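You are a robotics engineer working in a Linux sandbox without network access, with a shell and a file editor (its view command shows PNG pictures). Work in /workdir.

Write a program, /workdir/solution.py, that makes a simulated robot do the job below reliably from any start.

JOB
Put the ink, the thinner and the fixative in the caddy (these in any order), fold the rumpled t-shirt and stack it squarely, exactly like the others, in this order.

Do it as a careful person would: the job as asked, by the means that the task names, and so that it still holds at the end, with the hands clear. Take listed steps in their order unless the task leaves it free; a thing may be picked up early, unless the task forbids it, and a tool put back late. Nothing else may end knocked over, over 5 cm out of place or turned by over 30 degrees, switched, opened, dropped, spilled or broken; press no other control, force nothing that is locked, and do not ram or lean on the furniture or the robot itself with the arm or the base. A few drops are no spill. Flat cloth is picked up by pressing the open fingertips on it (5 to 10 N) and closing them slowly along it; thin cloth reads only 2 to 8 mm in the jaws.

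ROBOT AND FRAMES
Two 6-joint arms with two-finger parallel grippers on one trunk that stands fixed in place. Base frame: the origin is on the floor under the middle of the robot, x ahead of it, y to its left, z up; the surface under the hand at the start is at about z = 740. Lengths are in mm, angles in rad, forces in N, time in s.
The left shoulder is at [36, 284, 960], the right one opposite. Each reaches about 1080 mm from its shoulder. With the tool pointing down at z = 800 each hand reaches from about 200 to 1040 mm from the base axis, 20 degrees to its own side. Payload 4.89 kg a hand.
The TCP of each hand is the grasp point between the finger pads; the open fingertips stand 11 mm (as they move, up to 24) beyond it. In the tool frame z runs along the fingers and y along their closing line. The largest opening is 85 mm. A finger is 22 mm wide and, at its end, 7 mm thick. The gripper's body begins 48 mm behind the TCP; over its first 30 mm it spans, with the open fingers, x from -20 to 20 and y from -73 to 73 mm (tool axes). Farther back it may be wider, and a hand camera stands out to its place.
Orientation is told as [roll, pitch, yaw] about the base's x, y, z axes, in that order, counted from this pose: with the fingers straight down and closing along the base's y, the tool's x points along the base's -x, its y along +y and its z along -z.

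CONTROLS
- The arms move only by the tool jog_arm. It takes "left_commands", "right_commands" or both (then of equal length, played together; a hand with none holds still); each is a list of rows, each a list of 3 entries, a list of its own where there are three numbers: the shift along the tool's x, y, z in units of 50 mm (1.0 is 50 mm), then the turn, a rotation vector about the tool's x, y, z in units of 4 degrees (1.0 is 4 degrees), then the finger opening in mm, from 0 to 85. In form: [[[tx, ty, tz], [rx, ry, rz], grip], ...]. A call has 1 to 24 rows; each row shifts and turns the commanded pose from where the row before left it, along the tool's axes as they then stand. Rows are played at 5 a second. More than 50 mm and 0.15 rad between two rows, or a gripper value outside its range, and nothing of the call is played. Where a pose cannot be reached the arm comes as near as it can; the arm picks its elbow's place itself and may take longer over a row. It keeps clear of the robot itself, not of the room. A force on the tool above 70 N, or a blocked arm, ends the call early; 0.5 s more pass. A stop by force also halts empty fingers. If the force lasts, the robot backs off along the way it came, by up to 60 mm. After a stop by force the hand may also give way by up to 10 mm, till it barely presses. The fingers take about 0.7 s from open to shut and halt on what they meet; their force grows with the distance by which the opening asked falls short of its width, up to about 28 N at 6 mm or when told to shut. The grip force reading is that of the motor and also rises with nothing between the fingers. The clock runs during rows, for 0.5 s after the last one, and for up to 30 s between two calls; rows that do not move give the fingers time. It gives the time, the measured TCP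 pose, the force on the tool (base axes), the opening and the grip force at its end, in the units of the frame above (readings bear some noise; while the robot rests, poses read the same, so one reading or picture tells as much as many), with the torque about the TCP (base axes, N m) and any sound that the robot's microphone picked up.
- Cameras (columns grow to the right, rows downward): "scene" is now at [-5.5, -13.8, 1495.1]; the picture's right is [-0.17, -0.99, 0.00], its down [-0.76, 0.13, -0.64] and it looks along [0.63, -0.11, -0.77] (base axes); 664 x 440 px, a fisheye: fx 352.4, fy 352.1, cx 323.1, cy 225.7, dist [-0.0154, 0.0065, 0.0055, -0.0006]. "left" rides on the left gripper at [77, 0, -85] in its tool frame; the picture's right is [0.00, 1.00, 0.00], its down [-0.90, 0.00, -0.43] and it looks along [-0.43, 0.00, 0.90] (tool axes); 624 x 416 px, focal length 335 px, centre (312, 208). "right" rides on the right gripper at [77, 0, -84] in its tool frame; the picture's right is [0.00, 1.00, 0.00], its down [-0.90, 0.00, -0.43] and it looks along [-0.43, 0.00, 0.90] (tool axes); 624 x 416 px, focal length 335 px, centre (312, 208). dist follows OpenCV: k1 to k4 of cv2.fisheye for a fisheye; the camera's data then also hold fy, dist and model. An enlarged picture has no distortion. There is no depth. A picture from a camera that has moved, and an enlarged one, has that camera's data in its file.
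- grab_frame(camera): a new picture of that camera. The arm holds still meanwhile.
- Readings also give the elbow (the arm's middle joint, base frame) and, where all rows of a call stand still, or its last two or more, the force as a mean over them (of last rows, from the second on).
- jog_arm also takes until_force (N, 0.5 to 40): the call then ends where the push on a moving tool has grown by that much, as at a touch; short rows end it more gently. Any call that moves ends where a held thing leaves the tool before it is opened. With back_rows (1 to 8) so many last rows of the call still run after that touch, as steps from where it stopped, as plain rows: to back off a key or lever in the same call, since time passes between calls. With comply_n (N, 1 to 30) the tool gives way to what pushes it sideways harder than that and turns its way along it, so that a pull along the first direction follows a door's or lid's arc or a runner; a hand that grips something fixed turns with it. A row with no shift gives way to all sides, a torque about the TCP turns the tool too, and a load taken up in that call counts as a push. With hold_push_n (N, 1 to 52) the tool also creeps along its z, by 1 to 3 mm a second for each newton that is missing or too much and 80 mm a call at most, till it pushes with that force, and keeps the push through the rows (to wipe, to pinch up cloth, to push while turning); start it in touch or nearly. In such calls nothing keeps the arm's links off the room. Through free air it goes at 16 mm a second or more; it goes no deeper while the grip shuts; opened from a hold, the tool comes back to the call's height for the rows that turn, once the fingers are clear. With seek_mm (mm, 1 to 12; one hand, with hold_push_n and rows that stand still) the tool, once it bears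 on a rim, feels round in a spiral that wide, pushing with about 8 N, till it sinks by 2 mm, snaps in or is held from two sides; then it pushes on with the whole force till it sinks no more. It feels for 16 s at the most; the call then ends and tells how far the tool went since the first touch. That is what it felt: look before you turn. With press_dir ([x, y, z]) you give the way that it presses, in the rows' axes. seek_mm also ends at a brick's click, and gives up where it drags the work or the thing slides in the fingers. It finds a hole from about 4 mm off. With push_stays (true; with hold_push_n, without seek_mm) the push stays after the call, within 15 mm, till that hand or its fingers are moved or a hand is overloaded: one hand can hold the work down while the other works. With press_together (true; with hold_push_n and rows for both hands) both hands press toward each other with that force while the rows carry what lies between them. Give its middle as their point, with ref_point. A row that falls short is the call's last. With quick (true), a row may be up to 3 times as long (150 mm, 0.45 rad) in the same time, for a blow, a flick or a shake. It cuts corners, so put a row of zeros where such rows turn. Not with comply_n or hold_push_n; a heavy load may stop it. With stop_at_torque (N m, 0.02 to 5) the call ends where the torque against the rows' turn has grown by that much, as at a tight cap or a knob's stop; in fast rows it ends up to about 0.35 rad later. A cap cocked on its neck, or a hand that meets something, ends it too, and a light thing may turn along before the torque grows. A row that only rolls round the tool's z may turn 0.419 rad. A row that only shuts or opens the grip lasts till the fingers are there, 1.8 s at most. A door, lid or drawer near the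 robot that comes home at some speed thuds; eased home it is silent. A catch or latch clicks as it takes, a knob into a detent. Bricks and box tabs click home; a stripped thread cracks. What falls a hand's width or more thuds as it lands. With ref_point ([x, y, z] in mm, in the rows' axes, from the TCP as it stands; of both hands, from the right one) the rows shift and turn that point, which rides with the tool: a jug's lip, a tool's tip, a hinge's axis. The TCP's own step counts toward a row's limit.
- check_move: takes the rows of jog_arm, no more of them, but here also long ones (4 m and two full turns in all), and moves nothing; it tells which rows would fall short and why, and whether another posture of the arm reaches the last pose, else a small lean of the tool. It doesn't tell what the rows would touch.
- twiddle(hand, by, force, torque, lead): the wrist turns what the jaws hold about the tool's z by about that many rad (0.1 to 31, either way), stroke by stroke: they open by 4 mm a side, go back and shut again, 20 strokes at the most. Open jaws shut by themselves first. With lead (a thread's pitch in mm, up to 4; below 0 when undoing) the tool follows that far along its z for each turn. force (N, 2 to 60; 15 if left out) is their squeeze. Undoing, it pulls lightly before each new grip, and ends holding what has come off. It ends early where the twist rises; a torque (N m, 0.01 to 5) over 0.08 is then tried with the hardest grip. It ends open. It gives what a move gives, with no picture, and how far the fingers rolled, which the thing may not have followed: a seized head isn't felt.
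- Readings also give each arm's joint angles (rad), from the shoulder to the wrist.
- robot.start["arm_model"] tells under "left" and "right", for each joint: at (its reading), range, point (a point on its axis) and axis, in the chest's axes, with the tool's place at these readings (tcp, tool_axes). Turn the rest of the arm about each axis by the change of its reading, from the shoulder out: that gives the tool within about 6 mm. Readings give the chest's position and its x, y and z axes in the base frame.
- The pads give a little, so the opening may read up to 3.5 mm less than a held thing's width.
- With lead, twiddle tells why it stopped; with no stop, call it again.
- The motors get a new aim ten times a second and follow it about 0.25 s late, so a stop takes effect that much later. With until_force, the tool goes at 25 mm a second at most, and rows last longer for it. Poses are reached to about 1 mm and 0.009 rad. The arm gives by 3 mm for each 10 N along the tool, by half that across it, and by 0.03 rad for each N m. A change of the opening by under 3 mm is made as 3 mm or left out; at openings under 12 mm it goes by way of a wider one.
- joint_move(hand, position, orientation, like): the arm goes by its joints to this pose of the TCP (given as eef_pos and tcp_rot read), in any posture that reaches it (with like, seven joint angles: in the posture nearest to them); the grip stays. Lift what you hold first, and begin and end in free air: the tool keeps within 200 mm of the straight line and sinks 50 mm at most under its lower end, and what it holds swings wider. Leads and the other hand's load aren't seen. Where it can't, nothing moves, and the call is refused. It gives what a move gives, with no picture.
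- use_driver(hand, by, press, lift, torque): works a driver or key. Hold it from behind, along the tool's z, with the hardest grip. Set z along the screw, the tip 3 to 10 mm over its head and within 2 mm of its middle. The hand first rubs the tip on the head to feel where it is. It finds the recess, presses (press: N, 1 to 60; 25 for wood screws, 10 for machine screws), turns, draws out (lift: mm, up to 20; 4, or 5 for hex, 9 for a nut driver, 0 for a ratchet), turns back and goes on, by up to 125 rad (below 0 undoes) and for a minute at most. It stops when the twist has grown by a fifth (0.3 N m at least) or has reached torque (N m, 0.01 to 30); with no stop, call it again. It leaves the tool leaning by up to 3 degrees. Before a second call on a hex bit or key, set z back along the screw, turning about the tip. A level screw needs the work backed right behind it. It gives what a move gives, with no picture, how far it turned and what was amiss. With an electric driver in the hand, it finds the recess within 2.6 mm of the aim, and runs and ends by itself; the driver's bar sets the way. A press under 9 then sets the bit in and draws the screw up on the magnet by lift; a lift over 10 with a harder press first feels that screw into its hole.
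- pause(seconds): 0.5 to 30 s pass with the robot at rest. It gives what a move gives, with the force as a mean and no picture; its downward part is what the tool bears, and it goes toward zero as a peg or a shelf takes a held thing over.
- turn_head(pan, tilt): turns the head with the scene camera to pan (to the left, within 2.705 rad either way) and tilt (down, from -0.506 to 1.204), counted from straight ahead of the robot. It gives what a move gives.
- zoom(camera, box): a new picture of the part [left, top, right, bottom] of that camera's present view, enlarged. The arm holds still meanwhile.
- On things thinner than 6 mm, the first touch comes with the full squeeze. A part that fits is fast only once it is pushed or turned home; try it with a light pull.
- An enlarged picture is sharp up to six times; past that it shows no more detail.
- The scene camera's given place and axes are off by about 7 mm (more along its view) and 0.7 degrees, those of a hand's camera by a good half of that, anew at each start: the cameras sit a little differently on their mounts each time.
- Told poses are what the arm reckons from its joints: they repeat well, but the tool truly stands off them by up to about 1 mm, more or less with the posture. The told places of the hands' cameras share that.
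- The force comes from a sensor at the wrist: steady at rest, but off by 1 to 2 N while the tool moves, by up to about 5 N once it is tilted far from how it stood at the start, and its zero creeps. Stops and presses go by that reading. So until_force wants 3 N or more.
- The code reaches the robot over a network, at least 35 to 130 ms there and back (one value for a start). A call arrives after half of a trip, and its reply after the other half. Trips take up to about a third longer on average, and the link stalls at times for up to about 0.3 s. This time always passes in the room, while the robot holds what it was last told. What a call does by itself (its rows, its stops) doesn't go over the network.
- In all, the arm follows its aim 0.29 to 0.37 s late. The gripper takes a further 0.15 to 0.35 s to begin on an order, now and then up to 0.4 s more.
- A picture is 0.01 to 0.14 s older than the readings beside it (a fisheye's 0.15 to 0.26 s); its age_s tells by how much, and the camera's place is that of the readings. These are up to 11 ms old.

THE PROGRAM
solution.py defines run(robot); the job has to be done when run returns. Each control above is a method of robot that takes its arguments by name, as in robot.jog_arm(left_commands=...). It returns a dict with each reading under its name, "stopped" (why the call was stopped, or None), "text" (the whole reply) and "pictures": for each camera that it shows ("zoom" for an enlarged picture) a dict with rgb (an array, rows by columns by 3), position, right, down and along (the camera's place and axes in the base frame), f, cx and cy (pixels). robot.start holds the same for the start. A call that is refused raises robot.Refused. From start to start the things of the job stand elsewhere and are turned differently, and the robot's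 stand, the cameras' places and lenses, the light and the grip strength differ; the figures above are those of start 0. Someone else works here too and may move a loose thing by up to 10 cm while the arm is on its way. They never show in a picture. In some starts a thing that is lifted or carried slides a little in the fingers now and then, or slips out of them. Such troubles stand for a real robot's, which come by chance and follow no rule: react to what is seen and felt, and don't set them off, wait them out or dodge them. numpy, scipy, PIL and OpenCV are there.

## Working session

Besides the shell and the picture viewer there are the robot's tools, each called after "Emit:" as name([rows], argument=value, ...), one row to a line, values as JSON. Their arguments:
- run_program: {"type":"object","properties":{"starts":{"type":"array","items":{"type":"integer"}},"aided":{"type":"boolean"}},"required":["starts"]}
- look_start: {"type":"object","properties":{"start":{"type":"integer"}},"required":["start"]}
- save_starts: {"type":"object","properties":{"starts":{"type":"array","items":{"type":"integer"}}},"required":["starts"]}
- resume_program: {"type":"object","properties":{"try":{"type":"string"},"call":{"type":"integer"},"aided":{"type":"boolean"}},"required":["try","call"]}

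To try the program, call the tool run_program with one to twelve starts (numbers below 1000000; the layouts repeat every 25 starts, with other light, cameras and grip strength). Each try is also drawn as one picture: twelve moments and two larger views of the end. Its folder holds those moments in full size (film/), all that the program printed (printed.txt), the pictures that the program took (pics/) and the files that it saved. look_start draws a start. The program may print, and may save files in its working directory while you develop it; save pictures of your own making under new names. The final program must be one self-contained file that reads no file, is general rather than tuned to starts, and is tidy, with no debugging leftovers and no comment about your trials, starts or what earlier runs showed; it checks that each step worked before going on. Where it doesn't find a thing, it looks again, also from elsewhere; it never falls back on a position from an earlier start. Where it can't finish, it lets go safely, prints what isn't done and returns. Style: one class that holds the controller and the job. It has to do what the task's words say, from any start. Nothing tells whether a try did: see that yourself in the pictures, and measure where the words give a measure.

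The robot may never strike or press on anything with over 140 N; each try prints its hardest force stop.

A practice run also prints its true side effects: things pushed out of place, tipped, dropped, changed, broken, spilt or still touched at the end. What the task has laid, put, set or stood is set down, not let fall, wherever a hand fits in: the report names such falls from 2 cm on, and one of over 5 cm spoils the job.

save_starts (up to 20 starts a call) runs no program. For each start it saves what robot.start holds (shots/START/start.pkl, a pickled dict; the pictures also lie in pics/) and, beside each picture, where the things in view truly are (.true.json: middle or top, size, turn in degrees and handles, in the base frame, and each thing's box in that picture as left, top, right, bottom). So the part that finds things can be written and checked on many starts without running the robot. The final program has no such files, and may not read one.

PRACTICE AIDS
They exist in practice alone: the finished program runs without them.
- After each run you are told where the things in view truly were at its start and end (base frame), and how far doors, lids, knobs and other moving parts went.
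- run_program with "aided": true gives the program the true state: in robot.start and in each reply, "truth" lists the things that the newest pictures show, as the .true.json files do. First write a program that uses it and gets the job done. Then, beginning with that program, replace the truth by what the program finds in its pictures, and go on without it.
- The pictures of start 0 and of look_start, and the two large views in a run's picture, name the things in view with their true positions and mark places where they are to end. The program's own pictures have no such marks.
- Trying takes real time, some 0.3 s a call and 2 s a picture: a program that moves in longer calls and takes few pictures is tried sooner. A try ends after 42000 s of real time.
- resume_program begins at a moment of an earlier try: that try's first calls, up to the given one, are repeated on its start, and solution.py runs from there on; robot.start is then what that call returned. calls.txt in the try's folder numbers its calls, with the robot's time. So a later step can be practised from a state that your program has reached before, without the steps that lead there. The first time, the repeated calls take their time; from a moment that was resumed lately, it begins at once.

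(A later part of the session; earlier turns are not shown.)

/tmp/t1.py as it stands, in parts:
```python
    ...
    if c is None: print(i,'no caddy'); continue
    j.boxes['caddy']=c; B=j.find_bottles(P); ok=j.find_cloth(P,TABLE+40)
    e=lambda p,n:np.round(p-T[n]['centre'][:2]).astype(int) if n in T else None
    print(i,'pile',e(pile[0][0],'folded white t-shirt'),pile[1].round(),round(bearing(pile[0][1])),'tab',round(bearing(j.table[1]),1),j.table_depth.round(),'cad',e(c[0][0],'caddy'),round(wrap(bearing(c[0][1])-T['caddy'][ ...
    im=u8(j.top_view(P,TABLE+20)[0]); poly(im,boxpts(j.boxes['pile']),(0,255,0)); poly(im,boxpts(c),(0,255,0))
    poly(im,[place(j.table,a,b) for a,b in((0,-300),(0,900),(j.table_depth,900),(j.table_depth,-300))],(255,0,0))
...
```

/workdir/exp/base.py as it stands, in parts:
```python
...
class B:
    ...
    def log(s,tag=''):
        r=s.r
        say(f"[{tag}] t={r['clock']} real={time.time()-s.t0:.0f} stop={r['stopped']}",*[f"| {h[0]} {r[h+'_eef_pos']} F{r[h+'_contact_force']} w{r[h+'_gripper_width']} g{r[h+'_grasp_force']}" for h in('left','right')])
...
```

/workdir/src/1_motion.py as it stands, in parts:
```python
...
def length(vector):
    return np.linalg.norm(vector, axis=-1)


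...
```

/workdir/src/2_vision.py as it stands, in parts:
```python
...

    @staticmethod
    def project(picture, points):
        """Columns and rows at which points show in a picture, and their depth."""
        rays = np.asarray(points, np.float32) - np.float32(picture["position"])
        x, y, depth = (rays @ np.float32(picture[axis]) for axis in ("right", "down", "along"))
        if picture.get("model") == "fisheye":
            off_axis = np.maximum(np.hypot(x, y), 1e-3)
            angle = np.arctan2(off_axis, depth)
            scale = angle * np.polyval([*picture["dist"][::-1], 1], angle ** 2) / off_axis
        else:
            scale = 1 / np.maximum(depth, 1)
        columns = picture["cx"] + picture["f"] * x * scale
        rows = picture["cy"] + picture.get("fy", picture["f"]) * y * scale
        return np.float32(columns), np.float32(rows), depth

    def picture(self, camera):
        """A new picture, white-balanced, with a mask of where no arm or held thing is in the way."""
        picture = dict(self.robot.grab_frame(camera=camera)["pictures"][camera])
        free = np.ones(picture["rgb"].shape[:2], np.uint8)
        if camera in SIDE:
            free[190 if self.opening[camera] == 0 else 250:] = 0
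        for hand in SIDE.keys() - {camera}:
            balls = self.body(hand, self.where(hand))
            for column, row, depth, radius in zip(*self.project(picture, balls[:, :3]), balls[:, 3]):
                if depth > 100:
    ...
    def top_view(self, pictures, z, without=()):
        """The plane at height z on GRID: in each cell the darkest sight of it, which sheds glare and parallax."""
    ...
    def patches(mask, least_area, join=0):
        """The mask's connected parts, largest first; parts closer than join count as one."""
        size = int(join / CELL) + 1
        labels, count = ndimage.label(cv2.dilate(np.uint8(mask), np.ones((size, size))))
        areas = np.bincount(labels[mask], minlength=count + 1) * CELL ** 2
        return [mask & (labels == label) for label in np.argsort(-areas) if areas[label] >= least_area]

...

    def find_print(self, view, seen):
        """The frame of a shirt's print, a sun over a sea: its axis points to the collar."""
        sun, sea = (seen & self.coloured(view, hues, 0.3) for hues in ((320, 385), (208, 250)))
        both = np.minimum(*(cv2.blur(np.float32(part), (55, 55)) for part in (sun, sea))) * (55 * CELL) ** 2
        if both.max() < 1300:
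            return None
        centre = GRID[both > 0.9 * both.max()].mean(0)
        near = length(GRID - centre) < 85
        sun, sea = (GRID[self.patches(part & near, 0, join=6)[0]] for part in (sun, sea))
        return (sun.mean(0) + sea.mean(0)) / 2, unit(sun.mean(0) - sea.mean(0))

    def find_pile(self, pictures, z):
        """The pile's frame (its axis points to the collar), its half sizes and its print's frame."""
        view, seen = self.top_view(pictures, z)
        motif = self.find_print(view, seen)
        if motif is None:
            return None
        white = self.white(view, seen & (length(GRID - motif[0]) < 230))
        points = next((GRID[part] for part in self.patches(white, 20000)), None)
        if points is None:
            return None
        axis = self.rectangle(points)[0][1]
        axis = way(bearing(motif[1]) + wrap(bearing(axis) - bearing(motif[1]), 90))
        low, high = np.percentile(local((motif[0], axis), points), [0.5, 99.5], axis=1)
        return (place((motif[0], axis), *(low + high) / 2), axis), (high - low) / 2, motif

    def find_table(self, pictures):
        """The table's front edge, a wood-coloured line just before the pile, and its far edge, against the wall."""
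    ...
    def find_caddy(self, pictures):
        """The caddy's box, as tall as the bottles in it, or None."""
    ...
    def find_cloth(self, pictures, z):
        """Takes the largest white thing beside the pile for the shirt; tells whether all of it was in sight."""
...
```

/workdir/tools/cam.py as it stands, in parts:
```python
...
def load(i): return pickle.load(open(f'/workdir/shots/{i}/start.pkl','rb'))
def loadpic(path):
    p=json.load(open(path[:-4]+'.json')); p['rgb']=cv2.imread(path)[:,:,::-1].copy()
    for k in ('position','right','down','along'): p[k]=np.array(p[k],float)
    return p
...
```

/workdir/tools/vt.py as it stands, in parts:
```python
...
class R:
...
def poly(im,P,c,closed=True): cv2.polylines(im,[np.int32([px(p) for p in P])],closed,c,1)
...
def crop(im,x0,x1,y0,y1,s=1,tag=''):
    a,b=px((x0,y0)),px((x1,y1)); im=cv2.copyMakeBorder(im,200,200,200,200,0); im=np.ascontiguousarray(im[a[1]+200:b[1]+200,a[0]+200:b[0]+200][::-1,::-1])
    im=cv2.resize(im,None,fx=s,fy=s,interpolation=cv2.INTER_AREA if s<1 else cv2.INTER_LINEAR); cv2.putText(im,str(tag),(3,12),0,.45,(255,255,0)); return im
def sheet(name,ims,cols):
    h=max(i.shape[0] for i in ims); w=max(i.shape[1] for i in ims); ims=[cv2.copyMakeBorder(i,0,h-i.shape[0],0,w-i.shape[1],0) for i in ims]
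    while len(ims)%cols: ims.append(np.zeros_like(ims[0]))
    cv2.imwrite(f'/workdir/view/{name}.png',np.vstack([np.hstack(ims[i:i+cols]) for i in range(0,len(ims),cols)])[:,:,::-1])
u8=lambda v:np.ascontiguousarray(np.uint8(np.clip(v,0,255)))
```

View /workdir/view/t1.png

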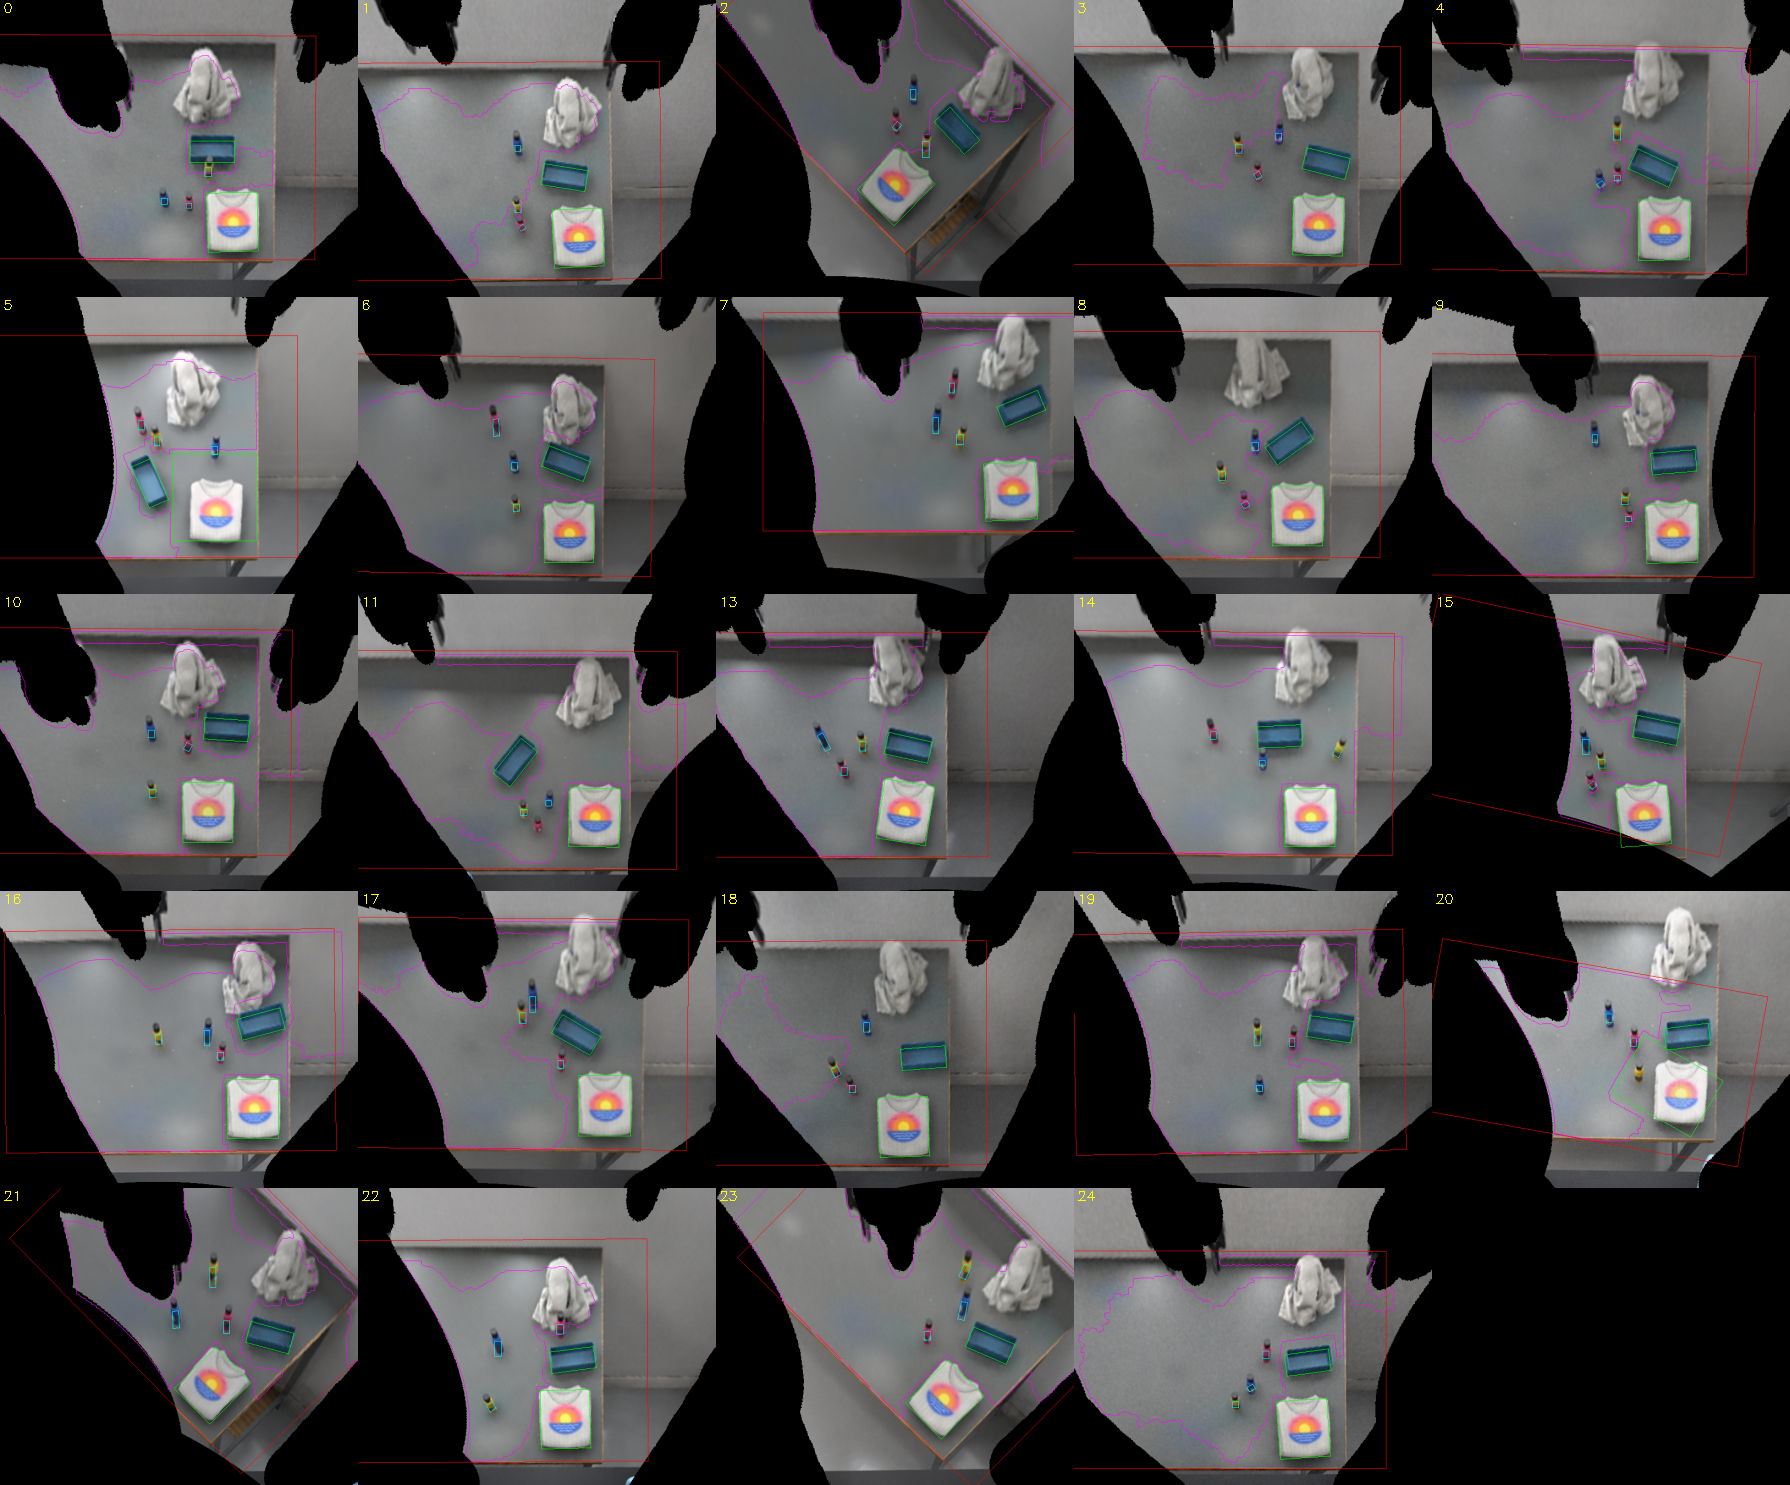

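```bash
cd /workdir && python3 - <<'EOF'
import re
s=open('src/2_vision.py').read()
a=s.index('    @staticmethod\n    def white('); b=s.index('    def find_print(')
s=s[:a]+'''    @staticmethod
    def white(view, seen):
        """Where white cloth shows: what stands out, with a sharp edge, from the table's smooth shading."""
        nearest = ndimage.distance_transform_edt(~seen, return_distances=False, return_indices=True)
        value = np.log(cv2.GaussianBlur(view.max(2)[tuple(nearest)], (0, 0), 0.8) + 5)
        soft = cv2.GaussianBlur(value, (0, 0), 1.5)
        smooth = seen & (cv2.morphologyEx(soft, cv2.MORPH_GRADIENT, np.ones((7, 7))) < 0.1)
        if not smooth.any():
            return smooth
        coarse, plain = soft[::5, ::5], smooth[::5, ::5]
        shading = np.full_like(coarse, np.percentile(coarse[plain], 30))
        for reach, margin in ((10, 0.25), (6, 0.15), (4, 0.12)) + ((2.5, 0.1),) * 5:
            bare = np.float32(plain & (coarse < shading + margin))
            total, weight = (cv2.GaussianBlur(image, (0, 0), reach) for image in (coarse * bare, bare))
            shading = (total + 0.01 * shading) / (weight + 0.01)
        lift = value - cv2.resize(shading, None, fx=5, fy=5)[:seen.shape[0], :seen.shape[1]]
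        seeds = np.int32(seen & (lift < 0.08) & (smooth | (lift < -0.15)))
        seeds[seen & (lift > 0.33)] = 2
        grey = np.uint8(np.clip((value - 3) * 98, 0, 255))
        mask = seen & (cv2.watershed(cv2.merge([grey] * 3), seeds) == 2)
        mask = cv2.morphologyEx(np.uint8(mask), cv2.MORPH_CLOSE, np.ones((3, 3)))
        return cv2.morphologyEx(np.uint8(ndimage.binary_fill_holes(mask)), cv2.MORPH_OPEN, np.ones((5, 5))) > 0

'''+s[b:]
open('src/2_vision.py','w').write(s)
EOF
sed -i 's/ok=j.find_cloth(P,TABLE+40)/ok=j.find_cloth(P,TABLE)/; s/top_view(P,TABLE+20)/top_view(P,TABLE)/' /tmp/t1.py; python3 /tmp/t1.py | awk '{print}' | sed 's/tab.*heap/heap/' | column -c 200
```

```text
bash: column: command not found
```

View /workdir/view/t1.png

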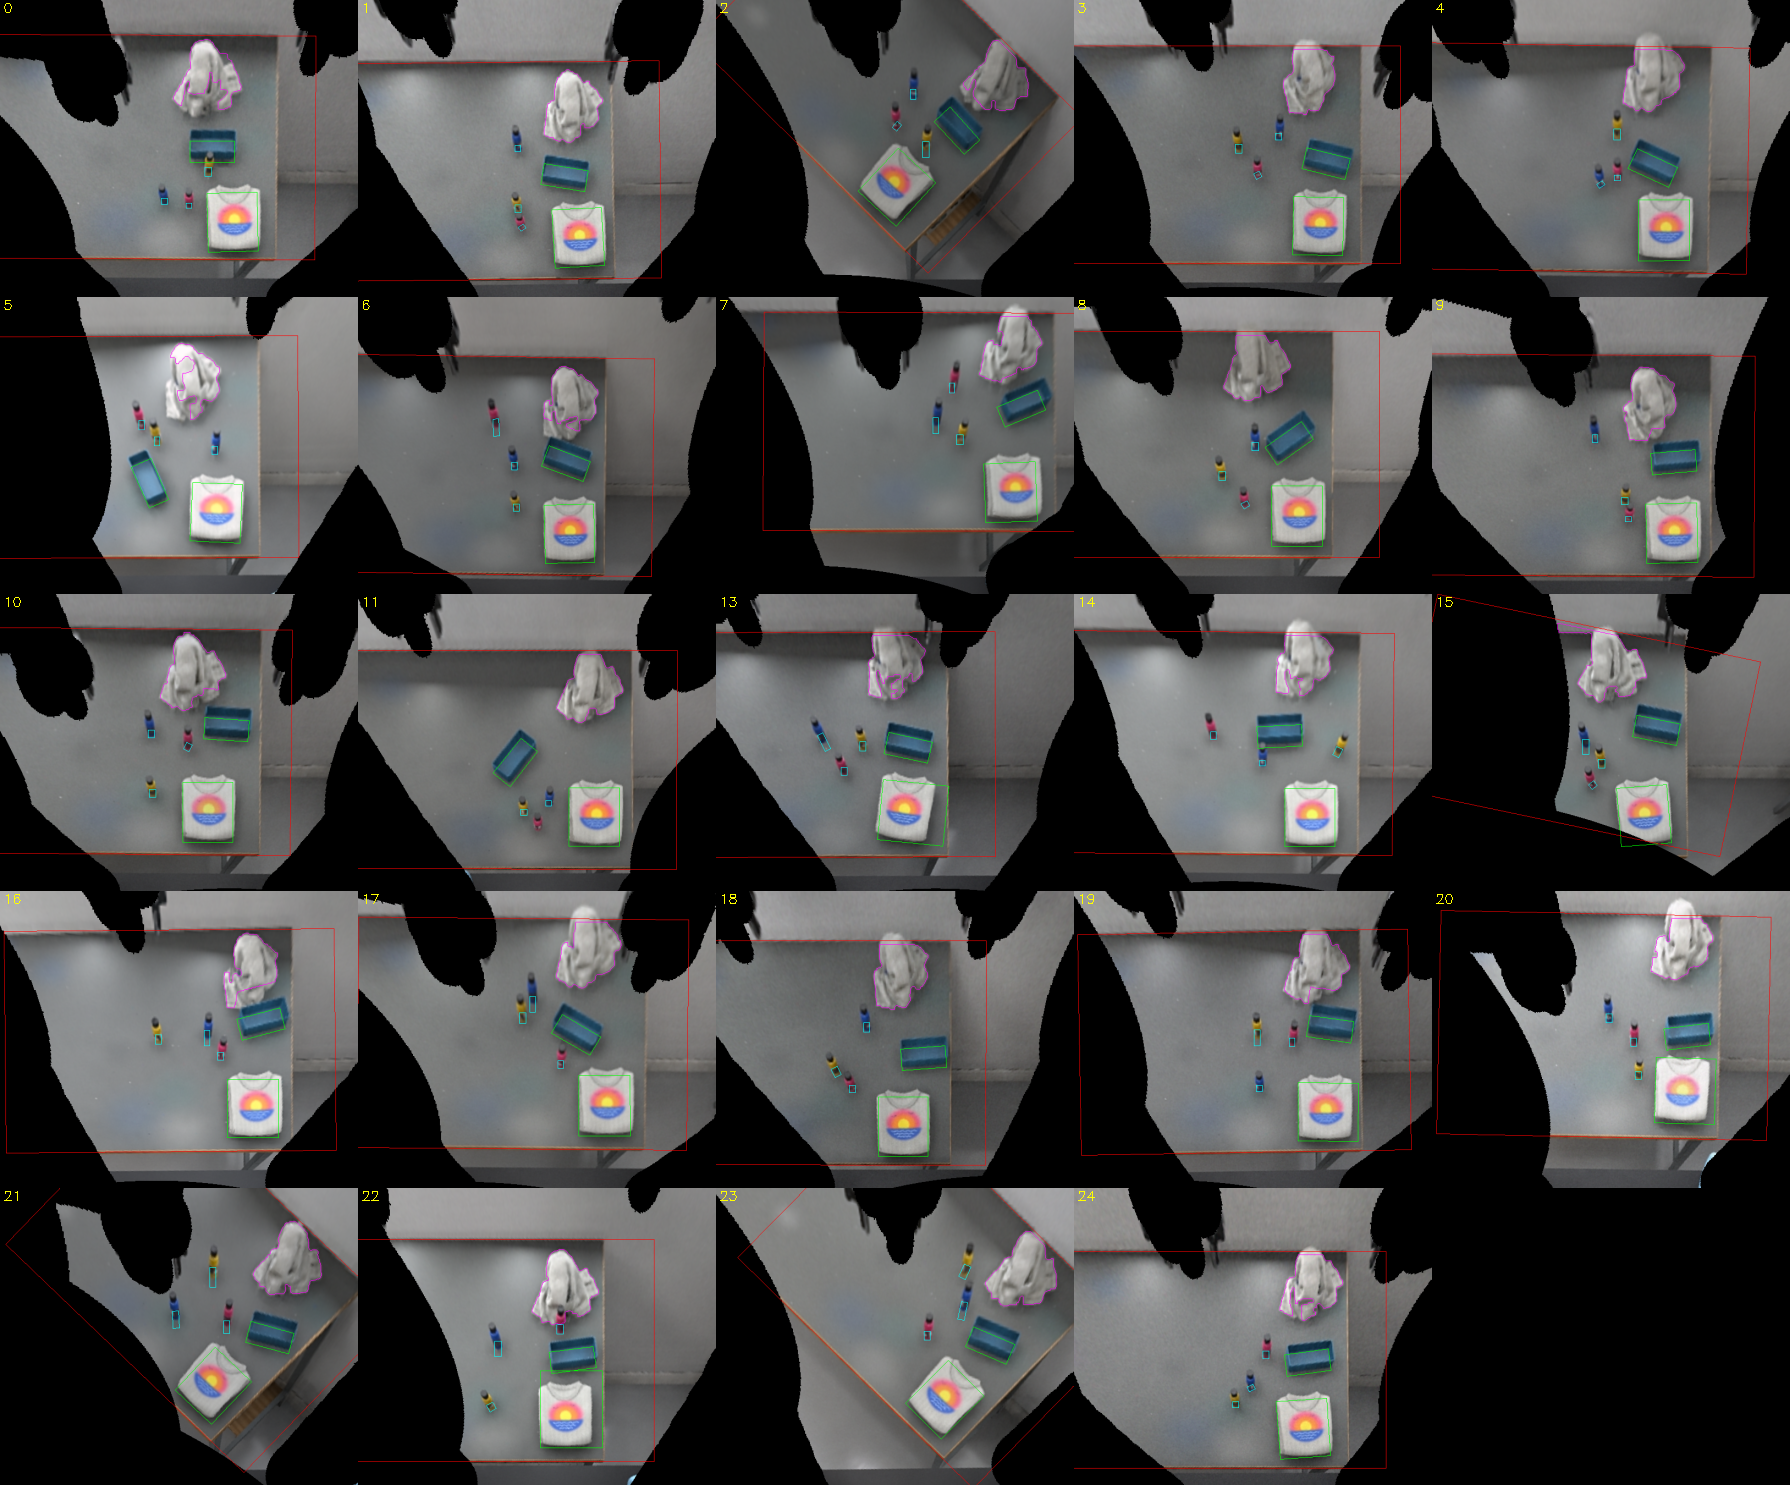

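```bash
cd /workdir && python3 - <<'EOF'
s=open('src/2_vision.py').read()
s=s.replace('''        for reach, margin in ((10, 0.25), (6, 0.15), (4, 0.12)) + ((2.5, 0.1),) * 5:
            bare = np.float32(plain & (coarse < shading + margin))''','''        for reach, margin in ((10, 0.25), (6, 0.15), (4, 0.12)) + ((2.5, 0.1),) * 8:
            bare = np.float32(plain & (coarse < shading + margin) & (coarse > shading - 2 * margin))''')
s=s.replace('''        mask = cv2.morphologyEx(np.uint8(mask), cv2.MORPH_CLOSE, np.ones((3, 3)))
        return cv2.morphologyEx(np.uint8(ndimage.binary_fill_holes(mask)), cv2.MORPH_OPEN, np.ones((5, 5))) > 0
''','''        mask = cv2.morphologyEx(np.uint8(mask), cv2.MORPH_OPEN, np.ones((4, 4)), anchor=(1, 1)) if 0 else np.uint8(mask)
        mask = cv2.morphologyEx(mask, cv2.MORPH_OPEN, np.ones((3, 3)))
        mask = cv2.morphologyEx(mask, cv2.MORPH_CLOSE, cv2.getStructuringElement(cv2.MORPH_ELLIPSE, (9, 9)))
        return cv2.morphologyEx(np.uint8(ndimage.binary_fill_holes(mask)), cv2.MORPH_OPEN, np.ones((5, 5))) > 0
''').replace('''        mask = cv2.morphologyEx(np.uint8(mask), cv2.MORPH_OPEN, np.ones((4, 4)), anchor=(1, 1)) if 0 else np.uint8(mask)
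        mask = cv2.morphologyEx(mask, cv2.MORPH_OPEN''','''        mask = cv2.morphologyEx(np.uint8(mask), cv2.MORPH_OPEN''')
s=s.replace('''        white = self.white(view, seen & (length(GRID - motif[0]) < 230))
        points = next((GRID[part] for part in self.patches(white, 20000)), None)
        if points is None:
            return None
''','''        value, distance = cv2.GaussianBlur(view.max(2), (0, 0), 0.8), length(GRID - motif[0])
        cloth, around = (np.median(value[seen & (distance > a) & (distance < b)]) for a, b in ((60, 85), (150, 220)))
        white = seen & (distance < 260) & ((value > 0.4 * cloth + 0.6 * around) | (distance < 70))
        white = cv2.morphologyEx(np.uint8(ndimage.binary_fill_holes(white)), cv2.MORPH_OPEN, np.ones((5, 5))) > 0
        points = next((GRID[part] for part in self.patches(white, 20000) if part[distance < 10].any()), None)
        if points is None:
            return None
''')
open('src/2_vision.py','w').write(s)
EOF
python3 /tmp/t1.py | sed 's/tab.*heap/heap/' | paste - - | cut -c1-170
cat > /tmp/t2.py <<'EOF'
exec(open('/workdir/tools/vt.py').read())
def hp(j,f):
    p=loadpic(f); free=np.ones(p['rgb'].shape[:2],np.uint8); free[250:]=0; rgb=np.float32(p['rgb']); s=rgb[:250].reshape(-1,3)[::5]+1
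    p['rgb']=rgb/np.median(s/s.mean(1,keepdims=True),axis=0); p['free']=free; return p
def setup(i):
    j=Job(R(load(i))); P=[j.picture('scene')]; pile=j.find_pile(P,TABLE+30); j.boxes['pile']=(pile[0],pile[1],785); j.find_table(P); j.boxes['caddy']=j.find_caddy(P); return j
if __name__=='__main__':
  ims=[]
  for i in range(19,295,25):
    j=setup(i)
    for f in sorted(glob.glob(f'/workdir/runs/008_start{i}/pics/*_left.png'))[1:4]:
        P=[hp(j,f)]; j.cloth=None; ok=j.find_cloth(P,TABLE+6); im=u8(j.top_view(P,TABLE+6)[0])
        if j.cloth is not None: poly(im,j.outline,(255,0,255))
        ims.append(crop(im,280,860,-180,480,.9,f'{i} {f[-12:-9]} {ok} {j.print_area}'))
  sheet('t2',ims,6)
EOF
python3 /tmp/t2.py
```

```text
0 pile [10 -4] [106.  91.] 0 heap [ 87 -18] True 0.8	1 pile [-13  17] [104.  90.] 2 heap [18 18] True 0.7
2 pile [ 7 17] [106.  90.] -44 heap [40 -9] True 0.7	3 pile [-9  4] [105.  91.] -1 heap [12 -4] True 0.8
4 pile [14 -4] [108.  93.] 0 heap [ 57 -17] True 0.9	5 pile [10  7] [105.  91.] -1 heap None False 0.8
6 pile None [104.  90.] 0 heap [ 40 -15] True 0.8	7 pile [ 2 15] [104.  93.] 2 heap [38  1] True 0.9
8 pile [ 6 10] [107.  91.] 0 heap [57  6] True 0.8	9 pile [-10 -12] [106.  93.] 1 heap [ 39 -17] True 0.9
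10 pile [7 4] [106.  91.] 0 heap [64  1] True 0.8	11 pile [2 1] [105.  91.] 0 heap [38 -8] True 0.7
12 no pile	13 pile [2 9] [107.  91.] -8 heap [39 35] True 0.7
14 pile None [104.  90.] 1 heap [48  0] True 0.7	15 pile [-1 23] [105.  91.] 5 heap None False 0.7
16 pile None [105.  92.] 2 heap [66 18] True 0.8	17 pile [17  8] [109.  93.] 0 heap [68 -7] True 0.8
18 pile [ 7 -1] [107.  90.] 0 heap [45 -2] True 0.7	19 pile [7 3] [105.  91.] 0 heap [45  6] True 0.7
20 pile [5 8] [106.  92.] -2 heap [42 -9] True 0.7	21 pile [-2  7] [105.  89.] -43 heap [ 37 -12] True 0.7
22 pile None [105.  90.] 1 heap [61 -2] True 0.7	23 pile [11 16] [109.  92.] -43 heap [66 -9] True 0.8
24 pile [-16   1] [104.  91.] 4 heap [ 18 -11] True 0.8	25 pile [-5  2] [105.  91.] 0 heap [41 -8] True 0.9
26 pile [4 1] [107.  92.] 3 heap [52 -5] True 0.9	27 no pile
28 pile [ 9 12] [106.  92.] 0 heap None False 0.8	29 pile [ 7 -2] [103.  89.] 0 heap [20 -9] True 0.9
44 pile [3 3] [107.  93.] 0 heap [56 32] True 0.8	69 pile [1 4] [105.  90.] 0 heap [37 46] True 0.8
94 pile [-18  10] [106.  92.] 0 heap [26  1] True 0.7	119 pile [-15  14] [105.  92.] 0 heap [28  4] True 0.8
144 pile [-4 13] [106.  93.] 0 heap [39  5] True 0.7	169 pile None [104.  91.] 0 heap [ 32 -17] True 0.8
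194 pile [11  3] [106.  92.] -1 heap None False 0.6	219 pile [0 7] [103.  90.] 1 heap [46 32] True 0.7
244 pile [-9 12] [107.  92.] 0 heap [43  5] True 0.7	269 pile [-8 10] [106.  92.] 0 heap [47 38] True 0.7
294 pile [-14   5] [104.  91.] 0 heap [18 41] True 0.7	
```

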